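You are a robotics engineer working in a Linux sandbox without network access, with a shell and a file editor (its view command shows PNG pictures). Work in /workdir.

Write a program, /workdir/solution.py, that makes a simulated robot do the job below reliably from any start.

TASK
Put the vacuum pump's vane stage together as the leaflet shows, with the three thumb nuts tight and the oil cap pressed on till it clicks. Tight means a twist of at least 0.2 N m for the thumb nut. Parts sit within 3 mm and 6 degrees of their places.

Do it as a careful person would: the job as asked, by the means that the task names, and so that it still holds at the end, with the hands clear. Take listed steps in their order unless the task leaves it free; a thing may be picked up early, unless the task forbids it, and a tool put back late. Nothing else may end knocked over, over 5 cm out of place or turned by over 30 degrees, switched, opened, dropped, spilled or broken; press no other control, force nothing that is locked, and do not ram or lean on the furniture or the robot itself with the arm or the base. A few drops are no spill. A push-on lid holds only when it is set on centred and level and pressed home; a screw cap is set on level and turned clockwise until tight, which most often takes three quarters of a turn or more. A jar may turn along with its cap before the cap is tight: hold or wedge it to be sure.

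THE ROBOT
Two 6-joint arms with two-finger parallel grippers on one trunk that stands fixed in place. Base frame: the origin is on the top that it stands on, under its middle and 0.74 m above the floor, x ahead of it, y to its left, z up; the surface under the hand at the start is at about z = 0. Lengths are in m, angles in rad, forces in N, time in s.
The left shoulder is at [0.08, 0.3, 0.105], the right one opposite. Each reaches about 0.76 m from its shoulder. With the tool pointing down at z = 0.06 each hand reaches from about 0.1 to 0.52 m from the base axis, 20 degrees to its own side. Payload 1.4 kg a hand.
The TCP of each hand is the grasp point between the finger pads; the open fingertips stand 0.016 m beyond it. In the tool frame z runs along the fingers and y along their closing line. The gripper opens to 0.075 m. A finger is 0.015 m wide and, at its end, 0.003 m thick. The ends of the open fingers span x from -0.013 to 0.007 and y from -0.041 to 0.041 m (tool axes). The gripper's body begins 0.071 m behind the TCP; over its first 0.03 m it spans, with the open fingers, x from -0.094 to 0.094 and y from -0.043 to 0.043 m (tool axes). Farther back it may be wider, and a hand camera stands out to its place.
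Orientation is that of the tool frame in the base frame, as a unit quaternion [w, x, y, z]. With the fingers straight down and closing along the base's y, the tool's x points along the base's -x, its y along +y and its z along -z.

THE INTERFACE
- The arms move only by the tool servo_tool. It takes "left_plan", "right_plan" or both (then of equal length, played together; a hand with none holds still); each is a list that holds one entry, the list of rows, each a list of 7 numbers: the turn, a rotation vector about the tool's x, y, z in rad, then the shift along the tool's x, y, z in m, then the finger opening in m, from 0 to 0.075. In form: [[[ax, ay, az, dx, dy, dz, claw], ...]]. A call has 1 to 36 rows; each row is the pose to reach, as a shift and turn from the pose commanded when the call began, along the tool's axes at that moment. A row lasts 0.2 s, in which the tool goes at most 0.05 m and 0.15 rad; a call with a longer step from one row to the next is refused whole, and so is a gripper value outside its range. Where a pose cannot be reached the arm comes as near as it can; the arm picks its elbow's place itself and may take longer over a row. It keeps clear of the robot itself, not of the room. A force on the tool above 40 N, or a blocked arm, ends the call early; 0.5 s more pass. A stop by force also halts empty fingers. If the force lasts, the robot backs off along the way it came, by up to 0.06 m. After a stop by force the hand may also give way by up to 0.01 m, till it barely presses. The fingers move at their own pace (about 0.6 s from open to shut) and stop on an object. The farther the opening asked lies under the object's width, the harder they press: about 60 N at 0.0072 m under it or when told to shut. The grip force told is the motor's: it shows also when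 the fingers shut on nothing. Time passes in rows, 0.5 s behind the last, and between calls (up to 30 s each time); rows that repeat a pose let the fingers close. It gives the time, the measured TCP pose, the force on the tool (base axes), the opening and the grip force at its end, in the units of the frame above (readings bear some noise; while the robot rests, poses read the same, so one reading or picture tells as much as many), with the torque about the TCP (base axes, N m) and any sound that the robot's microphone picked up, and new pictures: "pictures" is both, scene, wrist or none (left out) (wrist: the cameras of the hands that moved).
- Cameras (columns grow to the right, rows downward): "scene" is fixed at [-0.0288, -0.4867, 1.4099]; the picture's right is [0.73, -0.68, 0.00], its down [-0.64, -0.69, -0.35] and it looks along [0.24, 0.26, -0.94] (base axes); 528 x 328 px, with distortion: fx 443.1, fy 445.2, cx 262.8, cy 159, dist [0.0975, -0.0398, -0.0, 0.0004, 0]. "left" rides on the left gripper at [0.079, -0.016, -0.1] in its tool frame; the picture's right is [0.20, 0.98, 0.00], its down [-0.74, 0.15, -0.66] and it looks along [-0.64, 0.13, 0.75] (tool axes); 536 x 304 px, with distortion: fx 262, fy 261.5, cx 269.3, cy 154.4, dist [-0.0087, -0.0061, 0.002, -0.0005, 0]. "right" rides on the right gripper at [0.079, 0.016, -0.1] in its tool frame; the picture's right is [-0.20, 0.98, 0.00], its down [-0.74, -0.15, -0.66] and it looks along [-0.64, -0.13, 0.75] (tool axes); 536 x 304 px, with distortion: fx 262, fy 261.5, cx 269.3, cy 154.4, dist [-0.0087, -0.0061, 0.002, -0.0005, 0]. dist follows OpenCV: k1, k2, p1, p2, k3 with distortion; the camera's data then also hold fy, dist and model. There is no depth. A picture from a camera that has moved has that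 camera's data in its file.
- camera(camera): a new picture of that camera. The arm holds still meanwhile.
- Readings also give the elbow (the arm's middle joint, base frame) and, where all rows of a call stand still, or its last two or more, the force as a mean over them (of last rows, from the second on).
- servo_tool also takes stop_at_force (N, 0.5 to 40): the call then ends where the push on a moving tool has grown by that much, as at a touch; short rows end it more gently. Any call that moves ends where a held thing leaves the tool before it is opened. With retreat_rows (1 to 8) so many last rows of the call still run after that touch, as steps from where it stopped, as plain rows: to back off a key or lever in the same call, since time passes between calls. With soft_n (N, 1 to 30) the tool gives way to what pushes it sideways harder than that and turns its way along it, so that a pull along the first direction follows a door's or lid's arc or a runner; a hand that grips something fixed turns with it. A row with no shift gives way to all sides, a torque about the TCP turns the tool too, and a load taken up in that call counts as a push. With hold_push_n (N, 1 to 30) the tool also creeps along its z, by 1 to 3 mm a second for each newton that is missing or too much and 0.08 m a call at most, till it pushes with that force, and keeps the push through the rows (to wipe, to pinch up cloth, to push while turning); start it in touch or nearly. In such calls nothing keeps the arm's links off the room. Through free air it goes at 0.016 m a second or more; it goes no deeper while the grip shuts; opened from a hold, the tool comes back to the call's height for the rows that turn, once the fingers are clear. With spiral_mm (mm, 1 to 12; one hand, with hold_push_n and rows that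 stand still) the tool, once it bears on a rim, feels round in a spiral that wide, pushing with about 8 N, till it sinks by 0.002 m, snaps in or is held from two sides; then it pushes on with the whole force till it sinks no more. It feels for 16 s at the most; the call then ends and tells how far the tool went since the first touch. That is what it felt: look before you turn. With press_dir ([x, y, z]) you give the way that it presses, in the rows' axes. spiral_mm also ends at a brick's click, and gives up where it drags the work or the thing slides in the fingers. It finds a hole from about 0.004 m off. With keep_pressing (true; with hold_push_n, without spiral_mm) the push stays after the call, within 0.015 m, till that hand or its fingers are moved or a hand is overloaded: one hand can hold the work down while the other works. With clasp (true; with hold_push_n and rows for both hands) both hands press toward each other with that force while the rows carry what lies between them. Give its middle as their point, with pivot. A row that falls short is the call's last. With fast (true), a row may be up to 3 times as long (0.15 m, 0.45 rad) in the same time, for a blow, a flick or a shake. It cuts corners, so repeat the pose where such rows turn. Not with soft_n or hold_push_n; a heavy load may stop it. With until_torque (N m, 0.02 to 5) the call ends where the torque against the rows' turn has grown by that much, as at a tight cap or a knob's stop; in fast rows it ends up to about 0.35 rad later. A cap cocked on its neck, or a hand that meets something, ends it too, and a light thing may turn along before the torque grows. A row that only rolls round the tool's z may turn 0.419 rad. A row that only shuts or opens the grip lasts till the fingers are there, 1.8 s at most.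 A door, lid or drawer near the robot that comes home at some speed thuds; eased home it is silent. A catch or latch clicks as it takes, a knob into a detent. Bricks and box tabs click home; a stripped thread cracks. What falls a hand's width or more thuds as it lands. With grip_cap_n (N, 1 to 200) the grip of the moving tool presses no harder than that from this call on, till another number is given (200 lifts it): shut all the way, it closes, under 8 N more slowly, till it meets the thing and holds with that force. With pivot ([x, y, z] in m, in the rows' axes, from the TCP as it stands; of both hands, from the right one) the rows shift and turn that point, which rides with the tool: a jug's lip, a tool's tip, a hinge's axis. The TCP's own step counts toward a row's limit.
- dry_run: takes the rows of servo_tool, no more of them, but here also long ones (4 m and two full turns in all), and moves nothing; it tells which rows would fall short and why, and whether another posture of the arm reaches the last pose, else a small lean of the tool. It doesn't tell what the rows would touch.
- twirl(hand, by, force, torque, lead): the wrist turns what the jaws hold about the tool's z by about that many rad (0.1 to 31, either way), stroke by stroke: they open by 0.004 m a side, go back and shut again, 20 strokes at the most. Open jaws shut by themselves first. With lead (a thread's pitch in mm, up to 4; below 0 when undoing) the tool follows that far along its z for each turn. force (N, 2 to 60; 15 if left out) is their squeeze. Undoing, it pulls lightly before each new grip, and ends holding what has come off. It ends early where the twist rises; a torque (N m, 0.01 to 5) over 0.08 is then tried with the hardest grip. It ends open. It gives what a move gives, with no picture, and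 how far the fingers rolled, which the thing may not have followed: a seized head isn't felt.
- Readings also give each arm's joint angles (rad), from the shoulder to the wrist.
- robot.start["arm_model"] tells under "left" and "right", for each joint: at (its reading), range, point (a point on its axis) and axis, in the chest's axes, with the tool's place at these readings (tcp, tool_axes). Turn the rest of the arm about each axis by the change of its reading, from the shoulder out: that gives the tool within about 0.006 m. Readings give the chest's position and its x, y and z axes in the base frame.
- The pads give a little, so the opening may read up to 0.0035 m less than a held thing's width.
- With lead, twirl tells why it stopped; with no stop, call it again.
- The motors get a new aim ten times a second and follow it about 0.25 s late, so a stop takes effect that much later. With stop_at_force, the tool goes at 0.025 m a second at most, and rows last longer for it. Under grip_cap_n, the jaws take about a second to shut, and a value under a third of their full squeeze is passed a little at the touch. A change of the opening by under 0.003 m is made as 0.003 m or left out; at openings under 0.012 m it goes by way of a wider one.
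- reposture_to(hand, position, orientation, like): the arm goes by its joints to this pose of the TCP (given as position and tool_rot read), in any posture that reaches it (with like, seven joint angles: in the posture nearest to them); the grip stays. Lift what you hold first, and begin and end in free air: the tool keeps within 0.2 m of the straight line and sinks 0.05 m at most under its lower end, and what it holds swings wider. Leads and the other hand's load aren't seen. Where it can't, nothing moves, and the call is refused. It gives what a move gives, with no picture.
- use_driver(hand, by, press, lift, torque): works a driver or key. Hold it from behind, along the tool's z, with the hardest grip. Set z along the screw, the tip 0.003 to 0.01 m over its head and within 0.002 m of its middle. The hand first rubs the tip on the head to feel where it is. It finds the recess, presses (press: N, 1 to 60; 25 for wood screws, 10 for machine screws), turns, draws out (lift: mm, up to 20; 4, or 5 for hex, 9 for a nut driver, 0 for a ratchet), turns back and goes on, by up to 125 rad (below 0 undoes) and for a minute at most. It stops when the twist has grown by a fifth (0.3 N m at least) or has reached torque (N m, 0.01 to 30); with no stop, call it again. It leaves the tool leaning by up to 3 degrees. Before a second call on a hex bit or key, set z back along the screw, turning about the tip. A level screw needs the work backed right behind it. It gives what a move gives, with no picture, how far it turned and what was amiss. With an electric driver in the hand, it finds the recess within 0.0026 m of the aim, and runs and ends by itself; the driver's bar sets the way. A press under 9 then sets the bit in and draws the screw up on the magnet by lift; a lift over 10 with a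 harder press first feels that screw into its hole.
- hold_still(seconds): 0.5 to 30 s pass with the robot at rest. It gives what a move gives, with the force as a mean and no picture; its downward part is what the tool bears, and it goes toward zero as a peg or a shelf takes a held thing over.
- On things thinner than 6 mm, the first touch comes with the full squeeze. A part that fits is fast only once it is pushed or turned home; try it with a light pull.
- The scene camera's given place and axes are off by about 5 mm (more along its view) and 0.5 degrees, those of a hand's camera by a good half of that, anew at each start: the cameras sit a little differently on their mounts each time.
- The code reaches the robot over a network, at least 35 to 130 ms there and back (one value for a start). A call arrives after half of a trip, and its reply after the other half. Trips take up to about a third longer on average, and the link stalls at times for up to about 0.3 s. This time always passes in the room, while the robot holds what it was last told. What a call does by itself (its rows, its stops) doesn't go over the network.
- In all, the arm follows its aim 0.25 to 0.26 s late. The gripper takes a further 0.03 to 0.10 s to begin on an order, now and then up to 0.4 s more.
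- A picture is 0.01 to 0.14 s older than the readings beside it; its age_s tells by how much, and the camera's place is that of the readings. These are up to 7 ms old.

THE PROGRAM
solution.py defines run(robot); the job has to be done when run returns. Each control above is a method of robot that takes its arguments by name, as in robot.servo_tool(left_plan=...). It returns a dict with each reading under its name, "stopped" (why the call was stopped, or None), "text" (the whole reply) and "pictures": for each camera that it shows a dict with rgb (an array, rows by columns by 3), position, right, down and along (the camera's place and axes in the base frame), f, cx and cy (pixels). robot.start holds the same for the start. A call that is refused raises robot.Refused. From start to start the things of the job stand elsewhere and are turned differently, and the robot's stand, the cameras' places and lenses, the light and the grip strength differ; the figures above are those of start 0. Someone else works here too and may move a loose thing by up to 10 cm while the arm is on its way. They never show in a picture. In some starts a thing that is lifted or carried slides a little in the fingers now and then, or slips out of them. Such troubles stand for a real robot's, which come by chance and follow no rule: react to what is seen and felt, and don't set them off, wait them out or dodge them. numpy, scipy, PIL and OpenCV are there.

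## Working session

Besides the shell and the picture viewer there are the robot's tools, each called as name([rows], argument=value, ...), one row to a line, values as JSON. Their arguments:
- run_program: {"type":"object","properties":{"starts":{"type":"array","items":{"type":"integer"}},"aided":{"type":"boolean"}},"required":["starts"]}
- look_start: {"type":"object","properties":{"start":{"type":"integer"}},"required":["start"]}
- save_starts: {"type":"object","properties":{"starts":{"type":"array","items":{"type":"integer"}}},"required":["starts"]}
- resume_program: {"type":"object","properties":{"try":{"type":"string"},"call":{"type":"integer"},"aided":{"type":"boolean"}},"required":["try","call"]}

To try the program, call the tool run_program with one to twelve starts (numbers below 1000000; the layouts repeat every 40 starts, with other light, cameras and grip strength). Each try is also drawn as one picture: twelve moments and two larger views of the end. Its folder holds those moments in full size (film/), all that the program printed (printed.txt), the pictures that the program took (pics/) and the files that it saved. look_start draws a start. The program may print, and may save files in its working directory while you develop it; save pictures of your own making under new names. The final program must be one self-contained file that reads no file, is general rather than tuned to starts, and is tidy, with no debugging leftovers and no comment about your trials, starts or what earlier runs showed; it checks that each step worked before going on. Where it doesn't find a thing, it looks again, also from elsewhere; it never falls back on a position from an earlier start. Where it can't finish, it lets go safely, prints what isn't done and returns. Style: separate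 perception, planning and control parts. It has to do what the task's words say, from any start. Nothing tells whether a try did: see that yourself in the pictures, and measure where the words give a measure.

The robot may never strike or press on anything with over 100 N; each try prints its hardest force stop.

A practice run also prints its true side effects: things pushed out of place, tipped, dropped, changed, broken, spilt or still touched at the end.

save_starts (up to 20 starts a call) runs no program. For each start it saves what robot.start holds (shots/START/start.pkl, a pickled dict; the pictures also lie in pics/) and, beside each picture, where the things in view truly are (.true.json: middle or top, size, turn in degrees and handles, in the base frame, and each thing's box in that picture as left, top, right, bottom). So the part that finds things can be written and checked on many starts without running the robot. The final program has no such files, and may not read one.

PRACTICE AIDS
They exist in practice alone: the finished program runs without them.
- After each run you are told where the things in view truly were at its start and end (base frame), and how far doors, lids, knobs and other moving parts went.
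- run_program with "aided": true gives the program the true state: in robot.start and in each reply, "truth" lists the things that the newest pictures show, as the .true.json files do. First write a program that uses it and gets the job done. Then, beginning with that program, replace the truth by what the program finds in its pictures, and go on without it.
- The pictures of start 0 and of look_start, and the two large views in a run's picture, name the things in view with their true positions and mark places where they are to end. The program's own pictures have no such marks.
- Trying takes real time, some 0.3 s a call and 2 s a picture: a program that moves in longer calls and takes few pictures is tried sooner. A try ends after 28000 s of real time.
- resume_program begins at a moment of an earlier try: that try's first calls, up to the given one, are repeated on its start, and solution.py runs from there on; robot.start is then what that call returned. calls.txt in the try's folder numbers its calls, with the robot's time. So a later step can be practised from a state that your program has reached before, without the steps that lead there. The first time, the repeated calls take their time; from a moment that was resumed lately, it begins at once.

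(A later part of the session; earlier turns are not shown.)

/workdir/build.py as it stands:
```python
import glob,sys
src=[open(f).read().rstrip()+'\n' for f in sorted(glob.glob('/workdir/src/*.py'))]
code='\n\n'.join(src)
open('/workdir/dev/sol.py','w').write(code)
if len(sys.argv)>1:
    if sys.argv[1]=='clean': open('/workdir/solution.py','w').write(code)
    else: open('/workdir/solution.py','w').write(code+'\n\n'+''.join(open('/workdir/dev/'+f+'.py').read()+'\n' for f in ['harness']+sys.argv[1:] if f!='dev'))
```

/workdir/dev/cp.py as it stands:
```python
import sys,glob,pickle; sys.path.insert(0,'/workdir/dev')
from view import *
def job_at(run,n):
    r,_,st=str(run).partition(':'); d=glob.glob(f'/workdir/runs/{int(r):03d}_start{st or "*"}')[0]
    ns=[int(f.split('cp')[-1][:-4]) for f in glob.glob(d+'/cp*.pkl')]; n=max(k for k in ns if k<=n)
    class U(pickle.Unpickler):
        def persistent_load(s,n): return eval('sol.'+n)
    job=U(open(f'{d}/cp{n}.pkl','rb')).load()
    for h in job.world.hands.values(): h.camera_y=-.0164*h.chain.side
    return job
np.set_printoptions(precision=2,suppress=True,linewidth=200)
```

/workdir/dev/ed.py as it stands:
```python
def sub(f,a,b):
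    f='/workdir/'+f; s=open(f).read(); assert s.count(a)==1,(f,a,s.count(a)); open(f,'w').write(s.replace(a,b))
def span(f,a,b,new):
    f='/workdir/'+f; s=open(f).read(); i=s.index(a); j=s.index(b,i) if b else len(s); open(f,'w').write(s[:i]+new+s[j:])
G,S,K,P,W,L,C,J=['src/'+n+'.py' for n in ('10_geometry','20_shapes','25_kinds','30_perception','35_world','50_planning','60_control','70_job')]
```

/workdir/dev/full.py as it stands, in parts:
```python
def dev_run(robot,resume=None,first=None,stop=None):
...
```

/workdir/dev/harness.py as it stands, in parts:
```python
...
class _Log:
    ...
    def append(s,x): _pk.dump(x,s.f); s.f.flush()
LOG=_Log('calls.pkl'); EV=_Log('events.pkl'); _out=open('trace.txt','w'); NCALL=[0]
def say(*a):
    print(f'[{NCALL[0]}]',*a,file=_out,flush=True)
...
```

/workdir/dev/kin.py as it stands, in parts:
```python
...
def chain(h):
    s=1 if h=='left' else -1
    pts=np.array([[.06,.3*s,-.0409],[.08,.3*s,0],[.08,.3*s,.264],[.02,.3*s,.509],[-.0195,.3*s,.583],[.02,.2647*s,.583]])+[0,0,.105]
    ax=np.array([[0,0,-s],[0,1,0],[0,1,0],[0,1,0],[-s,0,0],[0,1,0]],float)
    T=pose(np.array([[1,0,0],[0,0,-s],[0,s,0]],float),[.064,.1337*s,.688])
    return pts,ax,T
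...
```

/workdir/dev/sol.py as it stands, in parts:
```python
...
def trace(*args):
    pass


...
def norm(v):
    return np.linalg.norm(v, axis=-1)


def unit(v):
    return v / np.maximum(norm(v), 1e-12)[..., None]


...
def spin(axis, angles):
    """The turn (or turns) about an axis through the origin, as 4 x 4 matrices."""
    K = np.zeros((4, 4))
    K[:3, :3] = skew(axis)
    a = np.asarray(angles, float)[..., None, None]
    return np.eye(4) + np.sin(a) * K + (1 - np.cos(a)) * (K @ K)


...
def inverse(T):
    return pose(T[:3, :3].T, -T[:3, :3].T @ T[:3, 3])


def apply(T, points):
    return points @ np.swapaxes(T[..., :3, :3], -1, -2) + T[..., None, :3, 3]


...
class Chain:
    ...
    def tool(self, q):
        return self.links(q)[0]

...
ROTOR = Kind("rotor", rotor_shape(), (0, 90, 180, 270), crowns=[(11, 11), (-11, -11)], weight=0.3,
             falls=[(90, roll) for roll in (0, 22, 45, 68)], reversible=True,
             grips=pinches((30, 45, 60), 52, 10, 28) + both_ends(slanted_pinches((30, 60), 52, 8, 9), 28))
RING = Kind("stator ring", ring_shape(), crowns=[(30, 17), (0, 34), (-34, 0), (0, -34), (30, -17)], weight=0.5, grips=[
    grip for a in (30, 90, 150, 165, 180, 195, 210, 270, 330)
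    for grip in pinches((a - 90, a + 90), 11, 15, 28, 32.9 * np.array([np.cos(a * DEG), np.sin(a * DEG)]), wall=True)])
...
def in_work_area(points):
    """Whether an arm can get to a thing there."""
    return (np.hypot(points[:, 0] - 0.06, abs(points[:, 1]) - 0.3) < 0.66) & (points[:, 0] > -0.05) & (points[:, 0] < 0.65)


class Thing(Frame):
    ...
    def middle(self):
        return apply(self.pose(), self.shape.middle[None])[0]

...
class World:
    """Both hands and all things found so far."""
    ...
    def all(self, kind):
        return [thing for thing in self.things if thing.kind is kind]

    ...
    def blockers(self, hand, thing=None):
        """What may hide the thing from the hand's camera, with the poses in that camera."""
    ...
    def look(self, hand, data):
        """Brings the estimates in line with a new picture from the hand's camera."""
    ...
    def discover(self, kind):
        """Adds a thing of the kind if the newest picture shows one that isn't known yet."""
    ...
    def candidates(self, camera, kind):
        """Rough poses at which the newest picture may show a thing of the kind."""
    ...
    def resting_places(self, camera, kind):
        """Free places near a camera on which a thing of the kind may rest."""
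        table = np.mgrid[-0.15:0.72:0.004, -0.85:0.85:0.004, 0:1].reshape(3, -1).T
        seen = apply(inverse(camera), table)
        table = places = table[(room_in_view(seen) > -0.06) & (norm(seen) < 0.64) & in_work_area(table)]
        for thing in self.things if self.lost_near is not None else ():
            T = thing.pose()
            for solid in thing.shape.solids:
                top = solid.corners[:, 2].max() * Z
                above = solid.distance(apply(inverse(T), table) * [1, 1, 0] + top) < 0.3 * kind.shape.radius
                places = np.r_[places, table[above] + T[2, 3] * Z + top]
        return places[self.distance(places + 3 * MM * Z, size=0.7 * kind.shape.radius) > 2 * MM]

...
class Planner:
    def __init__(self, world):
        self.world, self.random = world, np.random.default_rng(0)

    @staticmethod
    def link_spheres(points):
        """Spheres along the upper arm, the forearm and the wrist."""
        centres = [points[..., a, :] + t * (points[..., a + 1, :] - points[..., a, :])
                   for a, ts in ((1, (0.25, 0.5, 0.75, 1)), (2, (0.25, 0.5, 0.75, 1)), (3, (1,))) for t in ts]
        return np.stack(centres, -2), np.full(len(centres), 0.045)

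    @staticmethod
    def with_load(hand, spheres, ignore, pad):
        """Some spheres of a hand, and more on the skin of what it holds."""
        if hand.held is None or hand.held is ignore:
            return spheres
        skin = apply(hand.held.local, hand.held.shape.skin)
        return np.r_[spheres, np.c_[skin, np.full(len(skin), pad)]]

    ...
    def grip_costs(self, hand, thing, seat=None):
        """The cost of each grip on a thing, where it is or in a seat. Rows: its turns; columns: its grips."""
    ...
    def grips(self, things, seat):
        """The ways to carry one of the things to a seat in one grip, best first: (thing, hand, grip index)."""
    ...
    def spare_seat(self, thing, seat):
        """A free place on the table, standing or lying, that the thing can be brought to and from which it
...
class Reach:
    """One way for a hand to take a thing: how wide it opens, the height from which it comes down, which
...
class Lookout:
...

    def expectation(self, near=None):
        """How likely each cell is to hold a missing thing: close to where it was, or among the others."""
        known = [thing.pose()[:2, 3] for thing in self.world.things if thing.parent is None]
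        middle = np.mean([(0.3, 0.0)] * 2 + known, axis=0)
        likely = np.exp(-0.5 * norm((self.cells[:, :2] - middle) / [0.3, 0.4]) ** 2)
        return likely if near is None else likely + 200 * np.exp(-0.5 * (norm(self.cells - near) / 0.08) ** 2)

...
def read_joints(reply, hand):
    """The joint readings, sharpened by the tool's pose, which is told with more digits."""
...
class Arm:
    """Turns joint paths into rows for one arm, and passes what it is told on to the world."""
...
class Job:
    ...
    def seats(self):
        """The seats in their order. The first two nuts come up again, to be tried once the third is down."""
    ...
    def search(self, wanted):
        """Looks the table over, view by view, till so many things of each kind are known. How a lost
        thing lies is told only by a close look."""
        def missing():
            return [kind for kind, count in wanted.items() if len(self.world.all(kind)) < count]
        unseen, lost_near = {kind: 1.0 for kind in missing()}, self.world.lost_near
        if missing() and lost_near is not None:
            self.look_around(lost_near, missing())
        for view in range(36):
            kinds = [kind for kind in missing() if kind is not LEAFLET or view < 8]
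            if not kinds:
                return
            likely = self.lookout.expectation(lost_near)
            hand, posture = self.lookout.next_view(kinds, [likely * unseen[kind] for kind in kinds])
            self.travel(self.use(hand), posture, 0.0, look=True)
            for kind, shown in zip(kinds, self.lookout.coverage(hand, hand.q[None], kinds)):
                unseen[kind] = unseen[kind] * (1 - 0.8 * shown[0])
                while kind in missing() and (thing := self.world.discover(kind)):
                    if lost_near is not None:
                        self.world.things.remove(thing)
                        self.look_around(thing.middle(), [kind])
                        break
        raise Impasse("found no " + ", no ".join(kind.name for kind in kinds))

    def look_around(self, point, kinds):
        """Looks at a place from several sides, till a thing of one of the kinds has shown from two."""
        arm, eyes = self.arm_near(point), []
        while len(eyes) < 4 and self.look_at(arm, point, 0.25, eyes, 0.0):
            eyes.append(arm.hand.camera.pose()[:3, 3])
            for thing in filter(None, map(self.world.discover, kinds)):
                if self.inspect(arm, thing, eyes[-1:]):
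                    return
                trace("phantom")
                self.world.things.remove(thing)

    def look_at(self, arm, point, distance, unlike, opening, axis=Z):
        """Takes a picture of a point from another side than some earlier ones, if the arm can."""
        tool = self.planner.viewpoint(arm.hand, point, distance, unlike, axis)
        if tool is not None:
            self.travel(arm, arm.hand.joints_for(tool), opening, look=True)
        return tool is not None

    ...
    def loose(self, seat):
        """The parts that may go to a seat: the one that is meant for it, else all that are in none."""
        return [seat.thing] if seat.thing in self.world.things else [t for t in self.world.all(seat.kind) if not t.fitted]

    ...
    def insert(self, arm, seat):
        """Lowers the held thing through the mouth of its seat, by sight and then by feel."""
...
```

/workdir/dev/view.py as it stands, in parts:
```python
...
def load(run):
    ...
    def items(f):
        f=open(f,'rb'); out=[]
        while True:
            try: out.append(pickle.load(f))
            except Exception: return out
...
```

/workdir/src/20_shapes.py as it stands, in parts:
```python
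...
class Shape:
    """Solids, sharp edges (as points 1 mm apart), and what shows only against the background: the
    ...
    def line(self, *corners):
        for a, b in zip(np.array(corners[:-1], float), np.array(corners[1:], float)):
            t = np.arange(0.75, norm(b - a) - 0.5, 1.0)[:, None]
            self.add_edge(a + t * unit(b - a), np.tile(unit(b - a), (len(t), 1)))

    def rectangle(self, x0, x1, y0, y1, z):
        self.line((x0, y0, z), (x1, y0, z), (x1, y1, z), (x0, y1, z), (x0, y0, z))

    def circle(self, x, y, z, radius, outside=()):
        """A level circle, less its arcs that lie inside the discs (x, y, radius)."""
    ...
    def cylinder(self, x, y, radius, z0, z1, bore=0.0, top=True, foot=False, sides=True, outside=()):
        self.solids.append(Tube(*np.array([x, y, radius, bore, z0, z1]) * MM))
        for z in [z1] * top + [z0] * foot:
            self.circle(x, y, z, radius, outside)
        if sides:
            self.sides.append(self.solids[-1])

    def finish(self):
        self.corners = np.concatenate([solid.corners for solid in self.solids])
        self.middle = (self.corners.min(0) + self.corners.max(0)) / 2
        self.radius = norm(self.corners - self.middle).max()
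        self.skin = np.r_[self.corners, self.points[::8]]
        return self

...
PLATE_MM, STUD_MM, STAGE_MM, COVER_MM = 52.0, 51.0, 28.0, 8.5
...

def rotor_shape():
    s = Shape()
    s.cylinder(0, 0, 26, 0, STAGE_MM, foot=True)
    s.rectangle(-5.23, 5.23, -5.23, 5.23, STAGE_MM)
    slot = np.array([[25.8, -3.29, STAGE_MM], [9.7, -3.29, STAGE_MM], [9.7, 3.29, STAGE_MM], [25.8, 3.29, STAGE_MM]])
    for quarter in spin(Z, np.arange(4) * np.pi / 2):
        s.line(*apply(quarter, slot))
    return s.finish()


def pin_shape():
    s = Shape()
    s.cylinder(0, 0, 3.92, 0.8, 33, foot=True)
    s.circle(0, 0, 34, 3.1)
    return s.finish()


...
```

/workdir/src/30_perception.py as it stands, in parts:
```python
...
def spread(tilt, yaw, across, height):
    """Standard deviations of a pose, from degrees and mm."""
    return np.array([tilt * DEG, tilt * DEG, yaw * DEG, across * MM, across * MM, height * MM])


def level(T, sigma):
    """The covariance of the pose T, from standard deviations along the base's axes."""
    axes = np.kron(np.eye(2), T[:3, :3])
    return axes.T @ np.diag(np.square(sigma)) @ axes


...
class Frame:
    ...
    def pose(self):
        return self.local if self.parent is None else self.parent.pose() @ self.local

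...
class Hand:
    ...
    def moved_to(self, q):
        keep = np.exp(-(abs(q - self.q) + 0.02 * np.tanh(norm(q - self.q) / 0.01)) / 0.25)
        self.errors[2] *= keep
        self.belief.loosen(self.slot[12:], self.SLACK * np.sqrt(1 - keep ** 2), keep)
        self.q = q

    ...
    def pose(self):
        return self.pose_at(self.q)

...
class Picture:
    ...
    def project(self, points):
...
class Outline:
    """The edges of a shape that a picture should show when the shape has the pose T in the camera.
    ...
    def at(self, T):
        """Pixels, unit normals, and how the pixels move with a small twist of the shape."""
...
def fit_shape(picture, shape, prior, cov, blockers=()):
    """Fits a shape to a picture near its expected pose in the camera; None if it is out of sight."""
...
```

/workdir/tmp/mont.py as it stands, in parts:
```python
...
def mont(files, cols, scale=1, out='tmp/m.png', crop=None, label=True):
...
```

```bash
cd /workdir; python - <<'E'
import sys; sys.path.insert(0,'/workdir/dev')
from ed import *
sub(J,"""        if missing() and lost_near is not None:
            self.look_around(lost_near, missing())
""","""        for k, point in enumerate(() if lost_near is None else self.lookout.close_to(lost_near)):
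            if missing():
                self.look_around(point, missing(), 1 if k else 4)
""")
sub(J,"self.look_around(thing.middle(), [kind])","self.look_around(thing.middle(), [kind], 3)")
sub(J,"def look_around(self, point, kinds):","def look_around(self, point, kinds, views):")
sub(J,"while len(eyes) < 4 and self.look_at(arm, point, 0.25","while len(eyes) < views and self.look_at(arm, point, 0.25")
sub(L,'''    def expectation(self''','''    @staticmethod
    def close_to(point):
        """The place where a thing was lost, and a ring of places to which it may have rolled."""
        ring = point + 0.15 * spin(Z, np.arange(7) * 2 * np.pi / 7)[:, :3, 0]
        return [point, *ring[in_work_area(ring)]]

    def expectation(self''')
E
python build.py; cat > tmp/rot.py <<'E'
import sys,time; sys.path.insert(0,'/workdir/dev')
from cp import *
job=job_at('32:36',220); w=job.world; p=job.planner; LOG,EV=load('32:36')
w.things.remove(w.all(ROTOR)[0]); w.lost_near=np.array([.38,.06,.02])
k=0
for n in range(215,250):
    r=LOG[n][2]
    if not isinstance(r,dict) or 'left_finger_gap' not in r: continue
    for h in w.hands.values(): h.moved_to(read_joints(r,h)); h.gap=r[h.name+'_finger_gap']
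    for name,pic in (r.get('pictures') or {}).items():
        if name=='scene': continue
        h=w.hands[name]; w.look(h,pic)
        if n<226: continue
        if w.all(ROTOR): t=w.all(ROTOR)[0]; print(n,'seen',t.seen,t.middle(),t.pose()[2,:3]); continue
        sol.trace=lambda what,*a: print('  ',what,*a) if what=='found' else print('   sup',round(a[2].support,2)) if what=='sight' and a[1].kind is ROTOR else None
        t0=time.time(); t=w.discover(ROTOR); print(n,t and t.pose()[2,:3],round(time.time()-t0,1))
        k+=1
    if n>236: break
seat=list(job.seats())[2]
t0=time.time(); G=p.grips(job.loose(seat),seat); print(len(G),time.time()-t0)
for t,h,k in G[:3]:
    R=Reach(p,t,h,k); print(h.name,k,R.pose()[:3,2],R.pose()[:3,1],R.room,p.grip_costs(h,t).ravel()[k],p.grip_costs(h,t,seat).min(0)[k%(len(ROTOR.grips)//4)])
if not G: s=p.spare_seat(job.loose(seat)[0],seat); print(s.pose())
E
python tmp/rot.py
```

```text
229 None 1.8
231 None 2.0
233 None 1.9
235 None 2.0
   found rotor 0.9 140 [386.4  84.6  24.1] [-0.9   0.44 -0.  ] -94
237 [ 0.37  0.93 -0.  ] 1.9
7 0.05381441116333008
right 177 [ 0.62 -0.19 -0.76] [-0.44 -0.89 -0.14] 0.0071678692379136145 1.4752432616226323 1.0622488231188332
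right 10 [ 0.81 -0.13 -0.57] [0.41 0.82 0.39] 0.015018812289503143 1.4198755829830632 2.0501688237620916
right 20 [ 0.74 -0.27 -0.61] [0.44 0.89 0.14] 0.018332092724671574 0.8712990713991355 4.281831946787274
```

```bash
cd /workdir; cat > tmp/rot2.py <<'E'
import sys,time; sys.path.insert(0,'/workdir/dev')
from cp import *
job=job_at('32:36',220); w=job.world; p=job.planner; LOG,EV=load('32:36')
w.things.remove(w.all(ROTOR)[0]); w.lost_near=np.array([.38,.06,.02]); ims=[]
for n in range(215,238):
    r=LOG[n][2]
    if not isinstance(r,dict) or 'left_finger_gap' not in r: continue
    for h in w.hands.values(): h.moved_to(read_joints(r,h)); h.gap=r[h.name+'_finger_gap']
    for name,pic in (r.get('pictures') or {}).items():
        if name=='scene': continue
        h=w.hands[name]; w.look(h,pic)
        if n<226: continue
        cam=h.camera.pose(); bl=w.blockers(h); F=[]
        for T in w.candidates(cam,ROTOR):
            prior=inverse(cam)@T; ray=np.r_[0,0,0,unit(inverse(prior)[:3,3])]*.012
            fit=fit_shape(w.picture,ROTOR.shape,prior,level(T,spread(5,6,2.3,.1))+np.outer(ray,ray),bl)
            if fit and fit.length>.4*Outline(w.picture,ROTOR.shape,fit.T).length: F.append(fit)
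        F.sort(key=lambda f:6/f.length-f.support)
        print(n,[(round(f.support,2),round(f.length),(apply(cam@f.T,ROTOR.shape.middle[None])[0]*1e3).round().tolist(),round((cam@f.T)[2,2],1)) for f in F[:3]])
        c=w.picture.project(apply(inverse(cam),np.array([[.386,.085,.025]])))[0]; s=3
        M=np.array([[-s,0,170+c[0]*s],[0,-s,170+c[1]*s]],float)
        im=cv2.warpAffine(pic['rgb'][:,:,::-1].copy(),M,(340,340),flags=cv2.INTER_LANCZOS4)
        for u in Outline(w.picture,ROTOR.shape,F[0].T,bl).at(F[0].T)[0]@M[:,:2].T+M[:,2]: cv2.circle(im,(int(u[0]),int(u[1])),1,(0,0,255),-1)
        ims.append(im)
mont(ims,5,1,'/workdir/tmp/a.png')
E
python tmp/rot2.py | sed 's/np.float64//g'
```

```text
229 [((0.93), 302, [343.0, 19.0, 30.0], (-0.1)), ((0.92), 280, [343.0, 19.0, 30.0], (-0.1)), ((0.92), 286, [343.0, 19.0, 30.0], (-0.1))]
231 [((0.58), 168, [516.0, -235.0, 18.0], (-0.1)), ((0.56), 160, [514.0, -232.0, 20.0], (-0.1)), ((0.56), 180, [504.0, -218.0, 25.0], (-0.1))]
233 [((0.68), 196, [100.0, -330.0, 11.0], (1.0)), ((0.7), 106, [249.0, -180.0, 25.0], (0.0)), ((0.65), 112, [249.0, -182.0, 26.0], (0.0))]
235 [((0.53), 204, [616.0, 340.0, 10.0], (0.9)), ((0.47), 258, [510.0, -231.0, 14.0], (1.0)), ((0.48), 192, [508.0, -214.0, 27.0], (-0.1))]
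237 [((0.9), 140, [386.0, 84.0, 23.0], (-0.0)), ((0.89), 142, [386.0, 84.0, 23.0], (-0.0)), ((0.89), 144, [386.0, 84.0, 23.0], (-0.0))]
```

View /workdir/tmp/a.png

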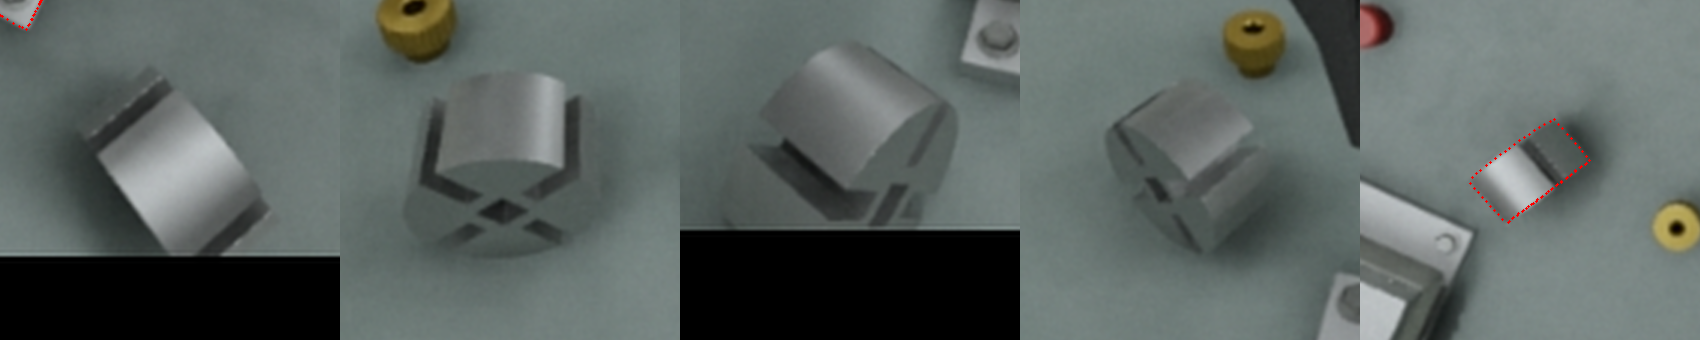

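```bash
cd /workdir; python - <<'E'
import sys; sys.path.insert(0,'/workdir/dev')
from ed import *
span(S,"def rotor_shape","def pin_shape",'''def rotor_shape():
    s = Shape()
    s.cylinder(0, 0, 26, 0, STAGE_MM, foot=True)
    for z, other in ((0, STAGE_MM), (STAGE_MM, 0)):
        s.rectangle(-5.23, 5.23, -5.23, 5.23, z)
        y = 3.29 * np.sign(z - other)
        for quarter in spin(Z, np.arange(4) * np.pi / 2):
            s.line(*apply(quarter, np.array([[25.8, -y, z], [9.7, -y, z], [9.7, y, z], [25.8, y, z], [25.8, y, other]])))
    return s.finish()


''')
E
python build.py; python tmp/rot2.py | sed 's/np.float64//g'
```

```text
229 [((0.9), 472, [387.0, 86.0, 23.0], (0.0)), ((0.84), 396, [391.0, 94.0, 28.0], (0.0)), ((0.8), 436, [389.0, 90.0, 23.0], (0.0))]
231 [((0.58), 214, [512.0, -223.0, 24.0], (0.1)), ((0.58), 224, [511.0, -228.0, 22.0], (-0.1)), ((0.5), 232, [508.0, -223.0, 22.0], (-0.1))]
233 [((0.59), 260, [96.0, -328.0, 12.0], (1.0)), ((0.5), 180, [510.0, -193.0, 23.0], (0.1)), ((0.37), 322, [101.0, -224.0, 16.0], (1.0))]
235 [((0.47), 428, [493.0, -197.0, 32.0], (-0.0)), ((0.46), 398, [513.0, -226.0, 23.0], (0.1)), ((0.46), 272, [493.0, -198.0, 24.0], (-0.0))]
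237 [((0.81), 268, [387.0, 86.0, 9.0], (-0.0)), ((0.77), 300, [389.0, 89.0, 16.0], (-0.0)), ((0.76), 306, [386.0, 84.0, 23.0], (-0.0))]
```

View /workdir/tmp/a.png

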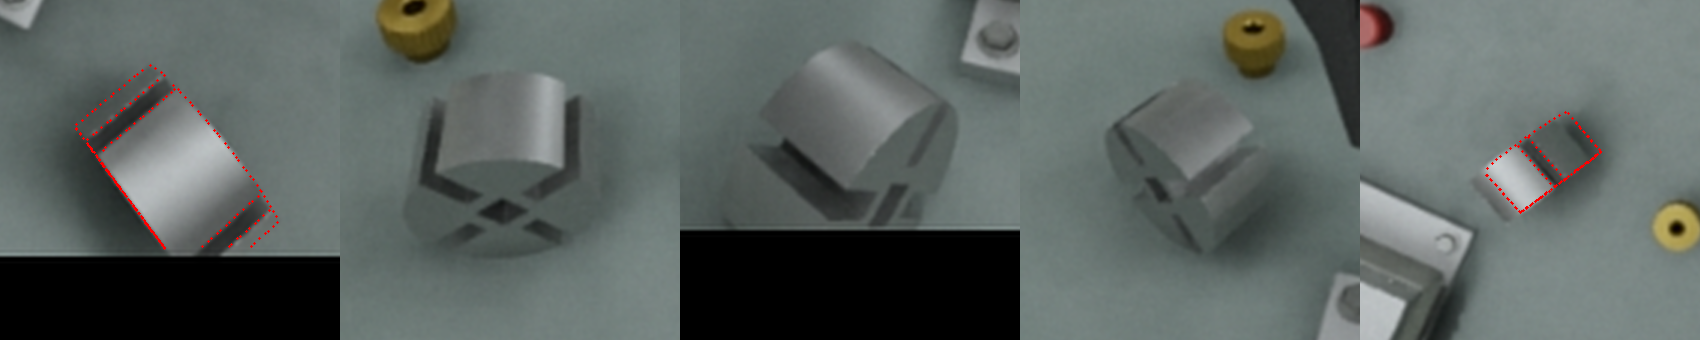

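```bash
cd /workdir; python - <<'E'
import sys; sys.path.insert(0,'/workdir/dev')
from ed import *
sub(W,"(norm(seen) < 0.64) & in_work_area(table)]","(norm(seen) < min(0.64, 1.8 * camera[2, 3])) & in_work_area(table)]")
E
cat > dev/drop.py <<'E'
DROPS=globals().get('DROPS') or {'dowel pin':(1,),'rotor':(1,),'vane':(1,),'end cover':(1,),'thumb nut':(1,),'oil cap':(1,)}
_rng=np.random.default_rng(int(_time.time()*1e3)%2**31); _count={}; _due=[None]; _armed=[False]
_grasp,_send,_complete=World.grasp,Arm.send,Job.complete
def complete(self,seat):
    n=seat.kind.name; _count[n]=_count.get(n,0)+1; _armed[0]=_count[n] in DROPS.get(n,()); _complete(self,seat)
def grasp(self,hand,thing,k):
    _grasp(self,hand,thing,k)
    _due[0]=[int(_rng.integers(0,7)),1] if _armed[0] else None; _armed[0]=False
def send(self,aims,look=False,openings=None,**o):
    if _due[0] and self.hand.held is not None and openings is None:
        if _due[0][1]: _due[0][1]-=1
        else:
            n=min(_due[0][0],len(aims)-1); _due[0]=None; name=self.hand.held.name
            a=np.r_[aims[:n+2],[aims[min(n+1,len(aims)-1)]]*5]; op=np.zeros(len(a)); op[n:n+3]=self.hand.gap+0.01
            say('FORCED DROP',name,n,self.hand.chain.tool(aims[n])[:3,3]*1e3)
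            try: return _send(self,a,look,op,**o)
            finally:
                r=self.robot.camera(camera='scene'); say('TRUTH',[(t['centre'],t['tilt'],t['yaw']) for t in r.get('truth',[]) if t['name'].endswith(name) and (t['tilt'] or name[0] not in 'dv')])
    return _send(self,aims,look,openings,**o)
World.grasp,Arm.send,Job.complete=grasp,send,complete
E
cat > dev/dpin.py <<'E'
DROPS={'dowel pin':(1,2),'rotor':(1,)}
def run(robot): dev_run(robot,stop=lambda job,seat: seat.kind is RING)
E
cat > dev/drep <<'E'
#!/bin/bash
for d in $(ls -dv /workdir/runs/$(printf %03d $1)_start*); do echo "== ${d##*_}"; awk '/FORCED DROP/{p=1} p' $d/trace.txt | grep -e TRUTH -e "] found" -e phantom -e TROUBLE -e "DONE" -e "passed its limit" -e Error | grep -v -e "slipped" | sed -E 's/dowel pin/pin/; s/thumb //; s/  */ /g; s/\[(-?[0-9]\.[0-9]* ?){3}\] -?[0-9]+$//; s/\.[0-9]([] ])/\1/g' | cut -c1-90 | head -${N:-24} | tr '\n' '|'; echo; done
E
chmod +x dev/drep; python build.py full dpin drop; python -c "import solution"
```

```text
(no output)
```

run_program(starts=[31,35,36,37,2,5,7,12,18,26], aided=true)

```text
start 31: the program ran to its end; ended at 437 s after 177 calls; force stops 0; side effects: none; picture: runs/033_start31/film.png
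truly, at the start (base frame, m): dowel pin middle [0.38, 0.332, 0.021], turned -90.0 degrees; dowel pin middle [0.38, 0.288, 0.021], turned -90.0 degrees; slotted rotor middle [0.503, 0.083, 0.014], turned -21.0 degrees; stator ring middle [0.202, 0.247, 0.014], turned 98.0 degrees; vane middle [0.23, -0.183, 0.018], turned 0.0 degrees; vane middle [0.23, -0.221, 0.018], turned 0.0 degrees; vane middle [0.23, -0.259, 0.018], turned 0.0 degrees; vane middle [0.23, -0.297, 0.018], turned 0.0 degrees; end cover middle [0.239, -0.397, 0.016], turned -62.0 degrees; thumb nut middle [0.079, -0.065, 0.011], turned -99.0 degrees; thumb nut middle [0.285, 0.147, 0.011], turned 69.0 degrees; thumb nut middle [0.195, -0.049, 0.011], turned -39.0 degrees; oil cap middle [0.116, 0.02, 0.008], turned 13.0 degrees; leaflet middle [0.621, -0.185, 0.133], turned -93.0 degrees; oil can middle [0.66, 0.5, 0.093], turned -75.0 degrees; parts bin middle [0.62, -0.58, 0.063], turned -92.0 degrees
truly, at the end (base frame, m): dowel pin middle [0.323, 0.041, 0.057], turned -148.0 degrees; slotted rotor middle [0.297, 0.0, 0.066], turned 0.0 degrees; stator ring middle [0.202, 0.247, 0.014], turned 98.0 degrees; vane middle [0.23, -0.183, 0.018], turned 0.0 degrees; vane middle [0.23, -0.221, 0.018], turned 0.0 degrees; vane middle [0.23, -0.259, 0.018], turned 0.0 degrees; vane middle [0.23, -0.297, 0.018], turned 0.0 degrees; end cover middle [0.239, -0.397, 0.016], turned -62.0 degrees; thumb nut middle [0.079, -0.065, 0.011], turned -99.0 degrees; thumb nut middle [0.285, 0.147, 0.011], turned 69.0 degrees; thumb nut middle [0.195, -0.049, 0.011], turned -39.0 degrees; oil cap middle [0.116, 0.02, 0.008], turned 13.0 degrees
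dowel pin: it slipped out of the fingers
dowel pin: no grip on it is left to try
dowel pin: no grip on it is left to try
dowel pin: it slipped out of the fingers
rotor: it slipped out of the fingers
Not done: 1 x stator ring, 4 x vane, 1 x end cover, 3 x thumb nut, 1 x oil cap.

start 35: the program ran to its end; ended at 429 s after 167 calls; force stops 0; side effects: none; picture: runs/033_start35/film.png
truly, at the start (base frame, m): dowel pin middle [0.38, 0.332, 0.021], turned -90.0 degrees; dowel pin middle [0.38, 0.288, 0.021], turned -90.0 degrees; slotted rotor middle [0.544, 0.236, 0.014], turned -137.0 degrees; stator ring middle [0.297, 0.193, 0.014], turned -118.0 degrees; end cover middle [0.374, -0.196, 0.016], turned 175.0 degrees; thumb nut middle [0.42, -0.347, 0.011], turned -107.0 degrees; thumb nut middle [0.176, -0.015, 0.011], turned -143.0 degrees; oil cap middle [0.108, 0.161, 0.008], turned 164.0 degrees; leaflet middle [0.579, -0.196, 0.133], turned -85.0 degrees; oil can middle [0.66, 0.5, 0.093], turned -75.0 degrees; parts bin middle [0.62, -0.58, 0.063], turned -92.0 degrees
truly, at the end (base frame, m): dowel pin middle [0.323, 0.041, 0.057], turned 104.0 degrees; dowel pin middle [0.323, -0.041, 0.058], turned 94.0 degrees; slotted rotor middle [0.297, 0.0, 0.066], turned 90.0 degrees; stator ring middle [0.297, 0.193, 0.014], turned -118.0 degrees; vane middle [0.23, -0.183, 0.018], turned 0.0 degrees; vane middle [0.23, -0.221, 0.018], turned 0.0 degrees; vane middle [0.23, -0.259, 0.018], turned 0.0 degrees; vane middle [0.23, -0.297, 0.018], turned 0.0 degrees; end cover middle [0.374, -0.196, 0.016], turned 175.0 degrees; thumb nut middle [0.42, -0.347, 0.011], turned -107.0 degrees; thumb nut middle [0.176, -0.015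, 0.011], turned -143.0 degrees; thumb nut middle [0.313, -0.34, 0.011], turned -82.0 degrees; oil cap middle [0.108, 0.161, 0.008], turned 164.0 degrees
dowel pin: it slipped out of the fingers
dowel pin: it slipped out of the fingers
rotor: it slipped out of the fingers
Not done: 1 x stator ring, 4 x vane, 1 x end cover, 3 x thumb nut, 1 x oil cap.

start 36: the program ran to its end; ended at 540 s after 226 calls; force stops 1, the hardest at 40 N; side effects: none; picture: runs/033_start36/film.png
truly, at the start (base frame, m): dowel pin middle [0.38, 0.282, 0.021], turned -90.0 degrees; dowel pin middle [0.38, 0.238, 0.021], turned -90.0 degrees; slotted rotor middle [0.41, 0.173, 0.014], turned 42.0 degrees; stator ring middle [0.167, 0.129, 0.014], turned -105.0 degrees; end cover middle [0.426, -0.38, 0.016], turned 175.0 degrees; thumb nut middle [0.461, 0.097, 0.011], turned 19.0 degrees; thumb nut middle [0.434, -0.056, 0.011], turned 123.0 degrees; thumb nut middle [0.326, -0.208, 0.011], turned 25.0 degrees; oil cap middle [0.275, 0.125, 0.008], turned 109.0 degrees; leaflet middle [0.608, -0.322, 0.133], turned -89.0 degrees; oil can middle [0.66, 0.45, 0.093], turned -75.0 degrees; parts bin middle [0.62, -0.63, 0.063], turned -92.0 degrees
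truly, at the end (base frame, m): 
dowel pin: it slipped out of the fingers
dowel pin: the fingers do not get to it
dowel pin: it slipped out of the fingers
dowel pin: the fingers do not get to it
rotor: it slipped out of the fingers
Not done: 1 x stator ring, 4 x vane, 1 x end cover, 3 x thumb nut, 1 x oil cap.

start 37: the program ran to its end; ended at 517 s after 258 calls; force stops 0; side effects: none; picture: runs/033_start37/film.png
truly, at the start (base frame, m): dowel pin middle [0.38, 0.332, 0.021], turned -90.0 degrees; dowel pin middle [0.38, 0.288, 0.021], turned -90.0 degrees; slotted rotor middle [0.223, 0.32, 0.014], turned 93.0 degrees; stator ring middle [0.209, 0.182, 0.014], turned 74.0 degrees; end cover middle [0.321, -0.265, 0.016], turned -155.0 degrees; thumb nut middle [0.366, -0.146, 0.011], turned 159.0 degrees; thumb nut middle [0.443, -0.247, 0.011], turned -148.0 degrees; thumb nut middle [0.134, -0.196, 0.011], turned 64.0 degrees; oil cap middle [0.39, -0.088, 0.008], turned -163.0 degrees; leaflet middle [0.618, -0.247, 0.133], turned -97.0 degrees; oil can middle [0.66, 0.5, 0.093], turned -75.0 degrees; parts bin middle [0.62, -0.58, 0.063], turned -92.0 degrees
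truly, at the end (base frame, m): dowel pin middle [0.201, 0.487, 0.004], turned -124.0 degrees; slotted rotor middle [0.223, 0.32, 0.014], turned 93.0 degrees; stator ring middle [0.209, 0.182, 0.014], turned 74.0 degrees; end cover middle [0.321, -0.265, 0.016], turned -155.0 degrees; thumb nut middle [0.366, -0.146, 0.011], turned 159.0 degrees; thumb nut middle [0.443, -0.247, 0.011], turned -148.0 degrees; thumb nut middle [0.134, -0.196, 0.011], turned 64.0 degrees; oil cap middle [0.39, -0.088, 0.008], turned -163.0 degrees
dowel pin: it slipped out of the fingers
dowel pin: the fingers do not get to it
dowel pin: the fingers do not get to it
dowel pin: it slipped out of the fingers
dowel pin: no grip on it is left to try
dowel pin: the fingers do not get to it
dowel pin: the fingers do not get to it
dowel pin: the fingers do not get to it
dowel pin: the fingers do not get to it
dowel pin: the fingers do not get to it
dowel pin: the fingers do not get to it
dowel pin: no grip on it is left to try
dowel pin: the fingers do not get to it
^^^^^^^^^^^^^^^^^^^^^^^^
  File "solution.py", line 1833, in persist
    raise Impasse(f"{name}: giving up")
<run_path>.Impasse: dowel pin: giving up

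Not done: 1 x dowel pin, 1 x rotor, 1 x stator ring, 4 x vane, 1 x end cover, 3 x thumb nut, 1 x oil cap.

start 2: the program ran to its end; ended at 347 s after 117 calls; force stops 0; side effects: none; picture: runs/033_start2/film.png
truly, at the start (base frame, m): dowel pin middle [0.38, 0.332, 0.021], turned -90.0 degrees; dowel pin middle [0.38, 0.288, 0.021], turned -90.0 degrees; slotted rotor middle [0.174, 0.453, 0.014], turned -105.0 degrees; stator ring middle [0.207, 0.23, 0.014], turned 164.0 degrees; vane middle [0.23, -0.183, 0.018], turned 0.0 degrees; vane middle [0.23, -0.221, 0.018], turned 0.0 degrees; vane middle [0.23, -0.259, 0.018], turned 0.0 degrees; vane middle [0.23, -0.297, 0.018], turned 0.0 degrees; end cover middle [0.31, -0.408, 0.016], turned 86.0 degrees; thumb nut middle [0.077, -0.081, 0.011], turned -102.0 degrees; thumb nut middle [0.183, -0.004, 0.011], turned 142.0 degrees; thumb nut middle [0.283, -0.17, 0.011], turned -129.0 degrees; oil cap middle [0.43, -0.085, 0.008], turned 7.0 degrees; leaflet middle [0.59, -0.14, 0.133], turned -88.0 degrees; oil can middle [0.66, 0.5, 0.093], turned -75.0 degrees; parts bin middle [0.62, -0.58, 0.063], turned -92.0 degrees
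truly, at the end (base frame, m): dowel pin middle [0.323, 0.041, 0.057], turned -16.0 degrees; dowel pin middle [0.386, 0.299, 0.018], turned -31.0 degrees; slotted rotor middle [0.174, 0.453, 0.014], turned -105.0 degrees; stator ring middle [0.207, 0.23, 0.014], turned 164.0 degrees; vane middle [0.23, -0.183, 0.018], turned 0.0 degrees; vane middle [0.23, -0.221, 0.018], turned 0.0 degrees; vane middle [0.23, -0.259, 0.018], turned 0.0 degrees; vane middle [0.23, -0.297, 0.018], turned 0.0 degrees; end cover middle [0.31, -0.408, 0.016], turned 86.0 degrees; thumb nut middle [0.077, -0.081, 0.011], turned -102.0 degrees; thumb nut middle [0.183, -0.004, 0.011], turned 142.0 degrees; thumb nut middle [0.283, -0.17, 0.011], turned -129.0 degrees; oil cap middle [0.43, -0.085, 0.008], turned 7.0 degrees
dowel pin: it slipped out of the fingers
dowel pin: there is no way to grip it
dowel pin: there is no way to grip it
dowel pin: there is no way to grip it
dowel pin: there is no way to grip it
dowel pin: there is no way to grip it
dowel pin: there is no way to grip it
dowel pin: there is no way to grip it
dowel pin: there is no way to grip it
dowel pin: there is no way to grip it
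dowel pin: there is no way to grip it
dowel pin: there is no way to grip it
dowel pin: there is no way to grip it
^^^^^^^^^^^^^^^^^^^^^^^^
  File "solution.py", line 1833, in persist
    raise Impasse(f"{name}: giving up")
<run_path>.Impasse: dowel pin: giving up

Not done: 1 x dowel pin, 1 x rotor, 1 x stator ring, 4 x vane, 1 x end cover, 3 x thumb nut, 1 x oil cap.

start 5: the program ran to its end; ended at 298 s after 121 calls; force stops 0; side effects: none; picture: runs/033_start5/film.png
truly, at the start (base frame, m): dowel pin middle [0.38, 0.332, 0.021], turned -90.0 degrees; dowel pin middle [0.38, 0.288, 0.021], turned -90.0 degrees; slotted rotor middle [0.212, 0.296, 0.014], turned 171.0 degrees; stator ring middle [0.155, 0.139, 0.014], turned 162.0 degrees; vane middle [0.23, -0.183, 0.018], turned 0.0 degrees; vane middle [0.23, -0.221, 0.018], turned 0.0 degrees; vane middle [0.23, -0.259, 0.018], turned 0.0 degrees; vane middle [0.23, -0.297, 0.018], turned 0.0 degrees; end cover middle [0.341, -0.316, 0.016], turned -120.0 degrees; thumb nut middle [0.133, -0.01, 0.011], turned -99.0 degrees; thumb nut middle [0.041, -0.169, 0.011], turned 110.0 degrees; thumb nut middle [0.42, -0.059, 0.011], turned 78.0 degrees; oil cap middle [0.169, -0.131, 0.008], turned 30.0 degrees; leaflet middle [0.636, -0.101, 0.133], turned -88.0 degrees; oil can middle [0.66, 0.5, 0.093], turned -75.0 degrees; parts bin middle [0.62, -0.58, 0.063], turned -92.0 degrees
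truly, at the end (base frame, m): dowel pin middle [0.323, 0.041, 0.057], turned -62.0 degrees; dowel pin middle [0.324, -0.04, 0.057], turned 150.0 degrees; slotted rotor middle [0.297, 0.0, 0.066], turned 0.0 degrees; stator ring middle [0.155, 0.139, 0.014], turned 162.0 degrees; vane middle [0.23, -0.183, 0.018], turned 0.0 degrees; vane middle [0.23, -0.221, 0.018], turned 0.0 degrees; vane middle [0.23, -0.259, 0.018], turned 0.0 degrees; vane middle [0.23, -0.297, 0.018], turned 0.0 degrees; end cover middle [0.341, -0.316, 0.016], turned -120.0 degrees; thumb nut middle [0.133, -0.01, 0.011], turned -99.0 degrees; thumb nut middle [0.041, -0.169, 0.011], turned 110.0 degrees; thumb nut middle [0.42, -0.059, 0.011], turned 78.0 degrees; oil cap middle [0.169, -0.131, 0.008], turned 30.0 degrees
dowel pin: it slipped out of the fingers
dowel pin: it slipped out of the fingers
rotor: it slipped out of the fingers
Not done: 1 x stator ring, 4 x vane, 1 x end cover, 3 x thumb nut, 1 x oil cap.

start 7: the program ran to its end; ended at 432 s after 196 calls; force stops 0; side effects: none; picture: runs/033_start7/film.png
truly, at the start (base frame, m): dowel pin middle [0.38, 0.182, 0.021], turned -90.0 degrees; dowel pin middle [0.38, 0.138, 0.021], turned -90.0 degrees; slotted rotor middle [0.189, 0.078, 0.014], turned -80.0 degrees; stator ring middle [0.598, -0.001, 0.014], turned 173.0 degrees; end cover middle [0.345, -0.562, 0.016], turned 143.0 degrees; thumb nut middle [0.179, -0.254, 0.011], turned -148.0 degrees; thumb nut middle [0.407, 0.001, 0.011], turned -141.0 degrees; oil cap middle [0.273, 0.016, 0.008], turned -86.0 degrees; leaflet middle [0.639, -0.397, 0.133], turned -96.0 degrees; oil can middle [0.66, 0.35, 0.093], turned -75.0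 degrees
truly, at the end (base frame, m): dowel pin middle [0.323, -0.109, 0.057], turned -18.0 degrees; dowel pin middle [0.324, -0.19, 0.057], turned 23.0 degrees; slotted rotor middle [0.297, -0.15, 0.066], turned 0.0 degrees; stator ring middle [0.598, -0.001, 0.014], turned 173.0 degrees; end cover middle [0.345, -0.562, 0.016], turned 143.0 degrees; thumb nut middle [0.32, -0.338, 0.011], turned -162.0 degrees; thumb nut middle [0.179, -0.254, 0.011], turned -148.0 degrees; thumb nut middle [0.407, 0.001, 0.011], turned -141.0 degrees; oil cap middle [0.273, 0.016, 0.008], turned -86.0 degrees; leaflet middle [0.639, -0.397, 0.133], turned -96.0 degrees
dowel pin: it slipped out of the fingers
dowel pin: the fingers do not get to it
dowel pin: it slipped out of the fingers
dowel pin: no grip on it is left to try
dowel pin: the fingers do not get to it
rotor: it slipped out of the fingers
Not done: 1 x stator ring, 4 x vane, 1 x end cover, 3 x thumb nut, 1 x oil cap.

start 12: the program ran to its end; ended at 408 s after 187 calls; force stops 0; side effects: none; picture: runs/033_start12/film.png
truly, at the start (base frame, m): dowel pin middle [0.38, 0.632, 0.021], turned -90.0 degrees; dowel pin middle [0.38, 0.588, 0.021], turned -90.0 degrees; slotted rotor middle [0.301, 0.463, 0.014], turned 69.0 degrees; stator ring middle [0.424, 0.246, 0.014], turned -77.0 degrees; end cover middle [0.339, -0.1, 0.016], turned -148.0 degrees; thumb nut middle [0.294, 0.162, 0.011], turned -83.0 degrees; thumb nut middle [0.165, 0.383, 0.011], turned -115.0 degrees; thumb nut middle [0.103, 0.04, 0.011], turned -172.0 degrees; oil cap middle [0.067, 0.506, 0.008], turned -96.0 degrees; parts bin middle [0.62, -0.28, 0.063], turned -92.0 degrees; leaflet middle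 [0.625, 0.073, 0.133], turned -90.0 degrees
truly, at the end (base frame, m): dowel pin middle [0.323, 0.26, 0.057], turned -95.0 degrees; dowel pin middle [0.323, 0.341, 0.057], turned 14.0 degrees; slotted rotor middle [0.297, 0.3, 0.066], turned 180.0 degrees; stator ring middle [0.424, 0.246, 0.014], turned -77.0 degrees; end cover middle [0.339, -0.1, 0.016], turned -148.0 degrees; thumb nut middle [0.294, 0.162, 0.011], turned -83.0 degrees; thumb nut middle [0.165, 0.383, 0.011], turned -115.0 degrees; thumb nut middle [0.103, 0.04, 0.011], turned -172.0 degrees; oil cap middle [0.067, 0.506, 0.008], turned -96.0 degrees
dowel pin: it slipped out of the fingers
dowel pin: the fingers do not get to it
dowel pin: it slipped out of the fingers
dowel pin: no grip on it is left to try
rotor: it slipped out of the fingers
Not done: 1 x stator ring, 4 x vane, 1 x end cover, 3 x thumb nut, 1 x oil cap.

start 18: the program ran to its end; ended at 517 s after 218 calls; force stops 0; side effects: none; picture: runs/033_start18/film.png
truly, at the start (base frame, m): dowel pin middle [0.38, 0.632, 0.021], turned -90.0 degrees; dowel pin middle [0.38, 0.588, 0.021], turned -90.0 degrees; slotted rotor middle [0.181, 0.615, 0.014], turned 12.0 degrees; stator ring middle [0.346, 0.479, 0.014], turned 1.0 degrees; end cover middle [0.329, -0.069, 0.016], turned -74.0 degrees; thumb nut middle [0.073, 0.155, 0.011], turned -8.0 degrees; thumb nut middle [0.17, 0.39, 0.011], turned 137.0 degrees; thumb nut middle [0.06, 0.072, 0.011], turned -27.0 degrees; oil cap middle [0.466, 0.517, 0.008], turned -159.0 degrees; parts bin middle [0.62, -0.28, 0.063], turned -92.0 degrees; leaflet middle [0.602, 0.061, 0.133], turned -86.0 degrees
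truly, at the end (base frame, m): slotted rotor middle [0.262, 0.514, 0.026], turned -20.0 degrees; stator ring middle [0.346, 0.479, 0.014], turned 1.0 degrees; end cover middle [0.329, -0.069, 0.016], turned -74.0 degrees; thumb nut middle [0.073, 0.155, 0.011], turned -8.0 degrees; thumb nut middle [0.17, 0.39, 0.011], turned 137.0 degrees; thumb nut middle [0.06, 0.072, 0.011], turned -27.0 degrees; oil cap middle [0.466, 0.517, 0.008], turned -159.0 degrees
dowel pin: it slipped out of the fingers
dowel pin: it slipped out of the fingers
rotor: it slipped out of the fingers
rotor: no grip on it is left to try
rotor: no grip on it is left to try
rotor: no grip on it is left to try
rotor: there is no way to grip it
rotor: no grip on it is left to try
rotor: no grip on it is left to try
rotor: there is no way to grip it
rotor: no grip on it is left to try
rotor: no grip on it is left to try
rotor: there is no way to grip it
rotor: no grip on it is left to try
^^^^^^^^^^^^^^^^^^^^^^^^^^^^
  File "solution.py", line 1833, in persist
    raise Impasse(f"{name}: giving up")
<run_path>.Impasse: rotor: giving up

Not done: 1 x rotor, 1 x stator ring, 4 x vane, 1 x end cover, 3 x thumb nut, 1 x oil cap.

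start 26: the program ran to its end; ended at 376 s after 147 calls; force stops 0; side effects: none; picture: runs/033_start26/film.png
truly, at the start (base frame, m): dowel pin middle [0.38, 0.332, 0.021], turned -90.0 degrees; dowel pin middle [0.38, 0.288, 0.021], turned -90.0 degrees; slotted rotor middle [0.555, 0.199, 0.014], turned 107.0 degrees; stator ring middle [0.261, 0.197, 0.014], turned -37.0 degrees; vane middle [0.23, -0.183, 0.018], turned 0.0 degrees; vane middle [0.23, -0.221, 0.018], turned 0.0 degrees; vane middle [0.23, -0.259, 0.018], turned 0.0 degrees; vane middle [0.23, -0.297, 0.018], turned 0.0 degrees; end cover middle [0.342, -0.334, 0.016], turned -76.0 degrees; thumb nut middle [0.442, 0.062, 0.011], turned -1.0 degrees; thumb nut middle [0.082, -0.085, 0.011], turned 64.0 degrees; thumb nut middle [0.363, -0.178, 0.011], turned -37.0 degrees; oil cap middle [0.369, 0.181, 0.008], turned -103.0 degrees; leaflet middle [0.56, -0.227, 0.133], turned -92.0 degrees; oil can middle [0.66, 0.5, 0.093], turned -75.0 degrees; parts bin middle [0.62, -0.58, 0.063], turned -92.0 degrees
truly, at the end (base frame, m): dowel pin middle [0.323, -0.04, 0.057], turned -131.0 degrees; dowel pin middle [0.323, 0.041, 0.057], turned 59.0 degrees; slotted rotor middle [0.297, 0.0, 0.066], turned 0.0 degrees; stator ring middle [0.261, 0.197, 0.014], turned -37.0 degrees; vane middle [0.23, -0.183, 0.018], turned 0.0 degrees; vane middle [0.23, -0.221, 0.018], turned 0.0 degrees; vane middle [0.23, -0.259, 0.018], turned 0.0 degrees; vane middle [0.23, -0.297, 0.018], turned 0.0 degrees; end cover middle [0.342, -0.334, 0.016], turned -76.0 degrees; thumb nut middle [0.442, 0.062, 0.011], turned -1.0 degrees; thumb nut middle [0.082, -0.085, 0.011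], turned 64.0 degrees; thumb nut middle [0.363, -0.178, 0.011], turned -37.0 degrees; oil cap middle [0.369, 0.181, 0.008], turned -103.0 degrees; leaflet middle [0.56, -0.227, 0.133], turned -92.0 degrees
dowel pin: it slipped out of the fingers
dowel pin: it slipped out of the fingers
rotor: it slipped out of the fingers
Not done: 1 x stator ring, 4 x vane, 1 x end cover, 3 x thumb nut, 1 x oil cap.
```

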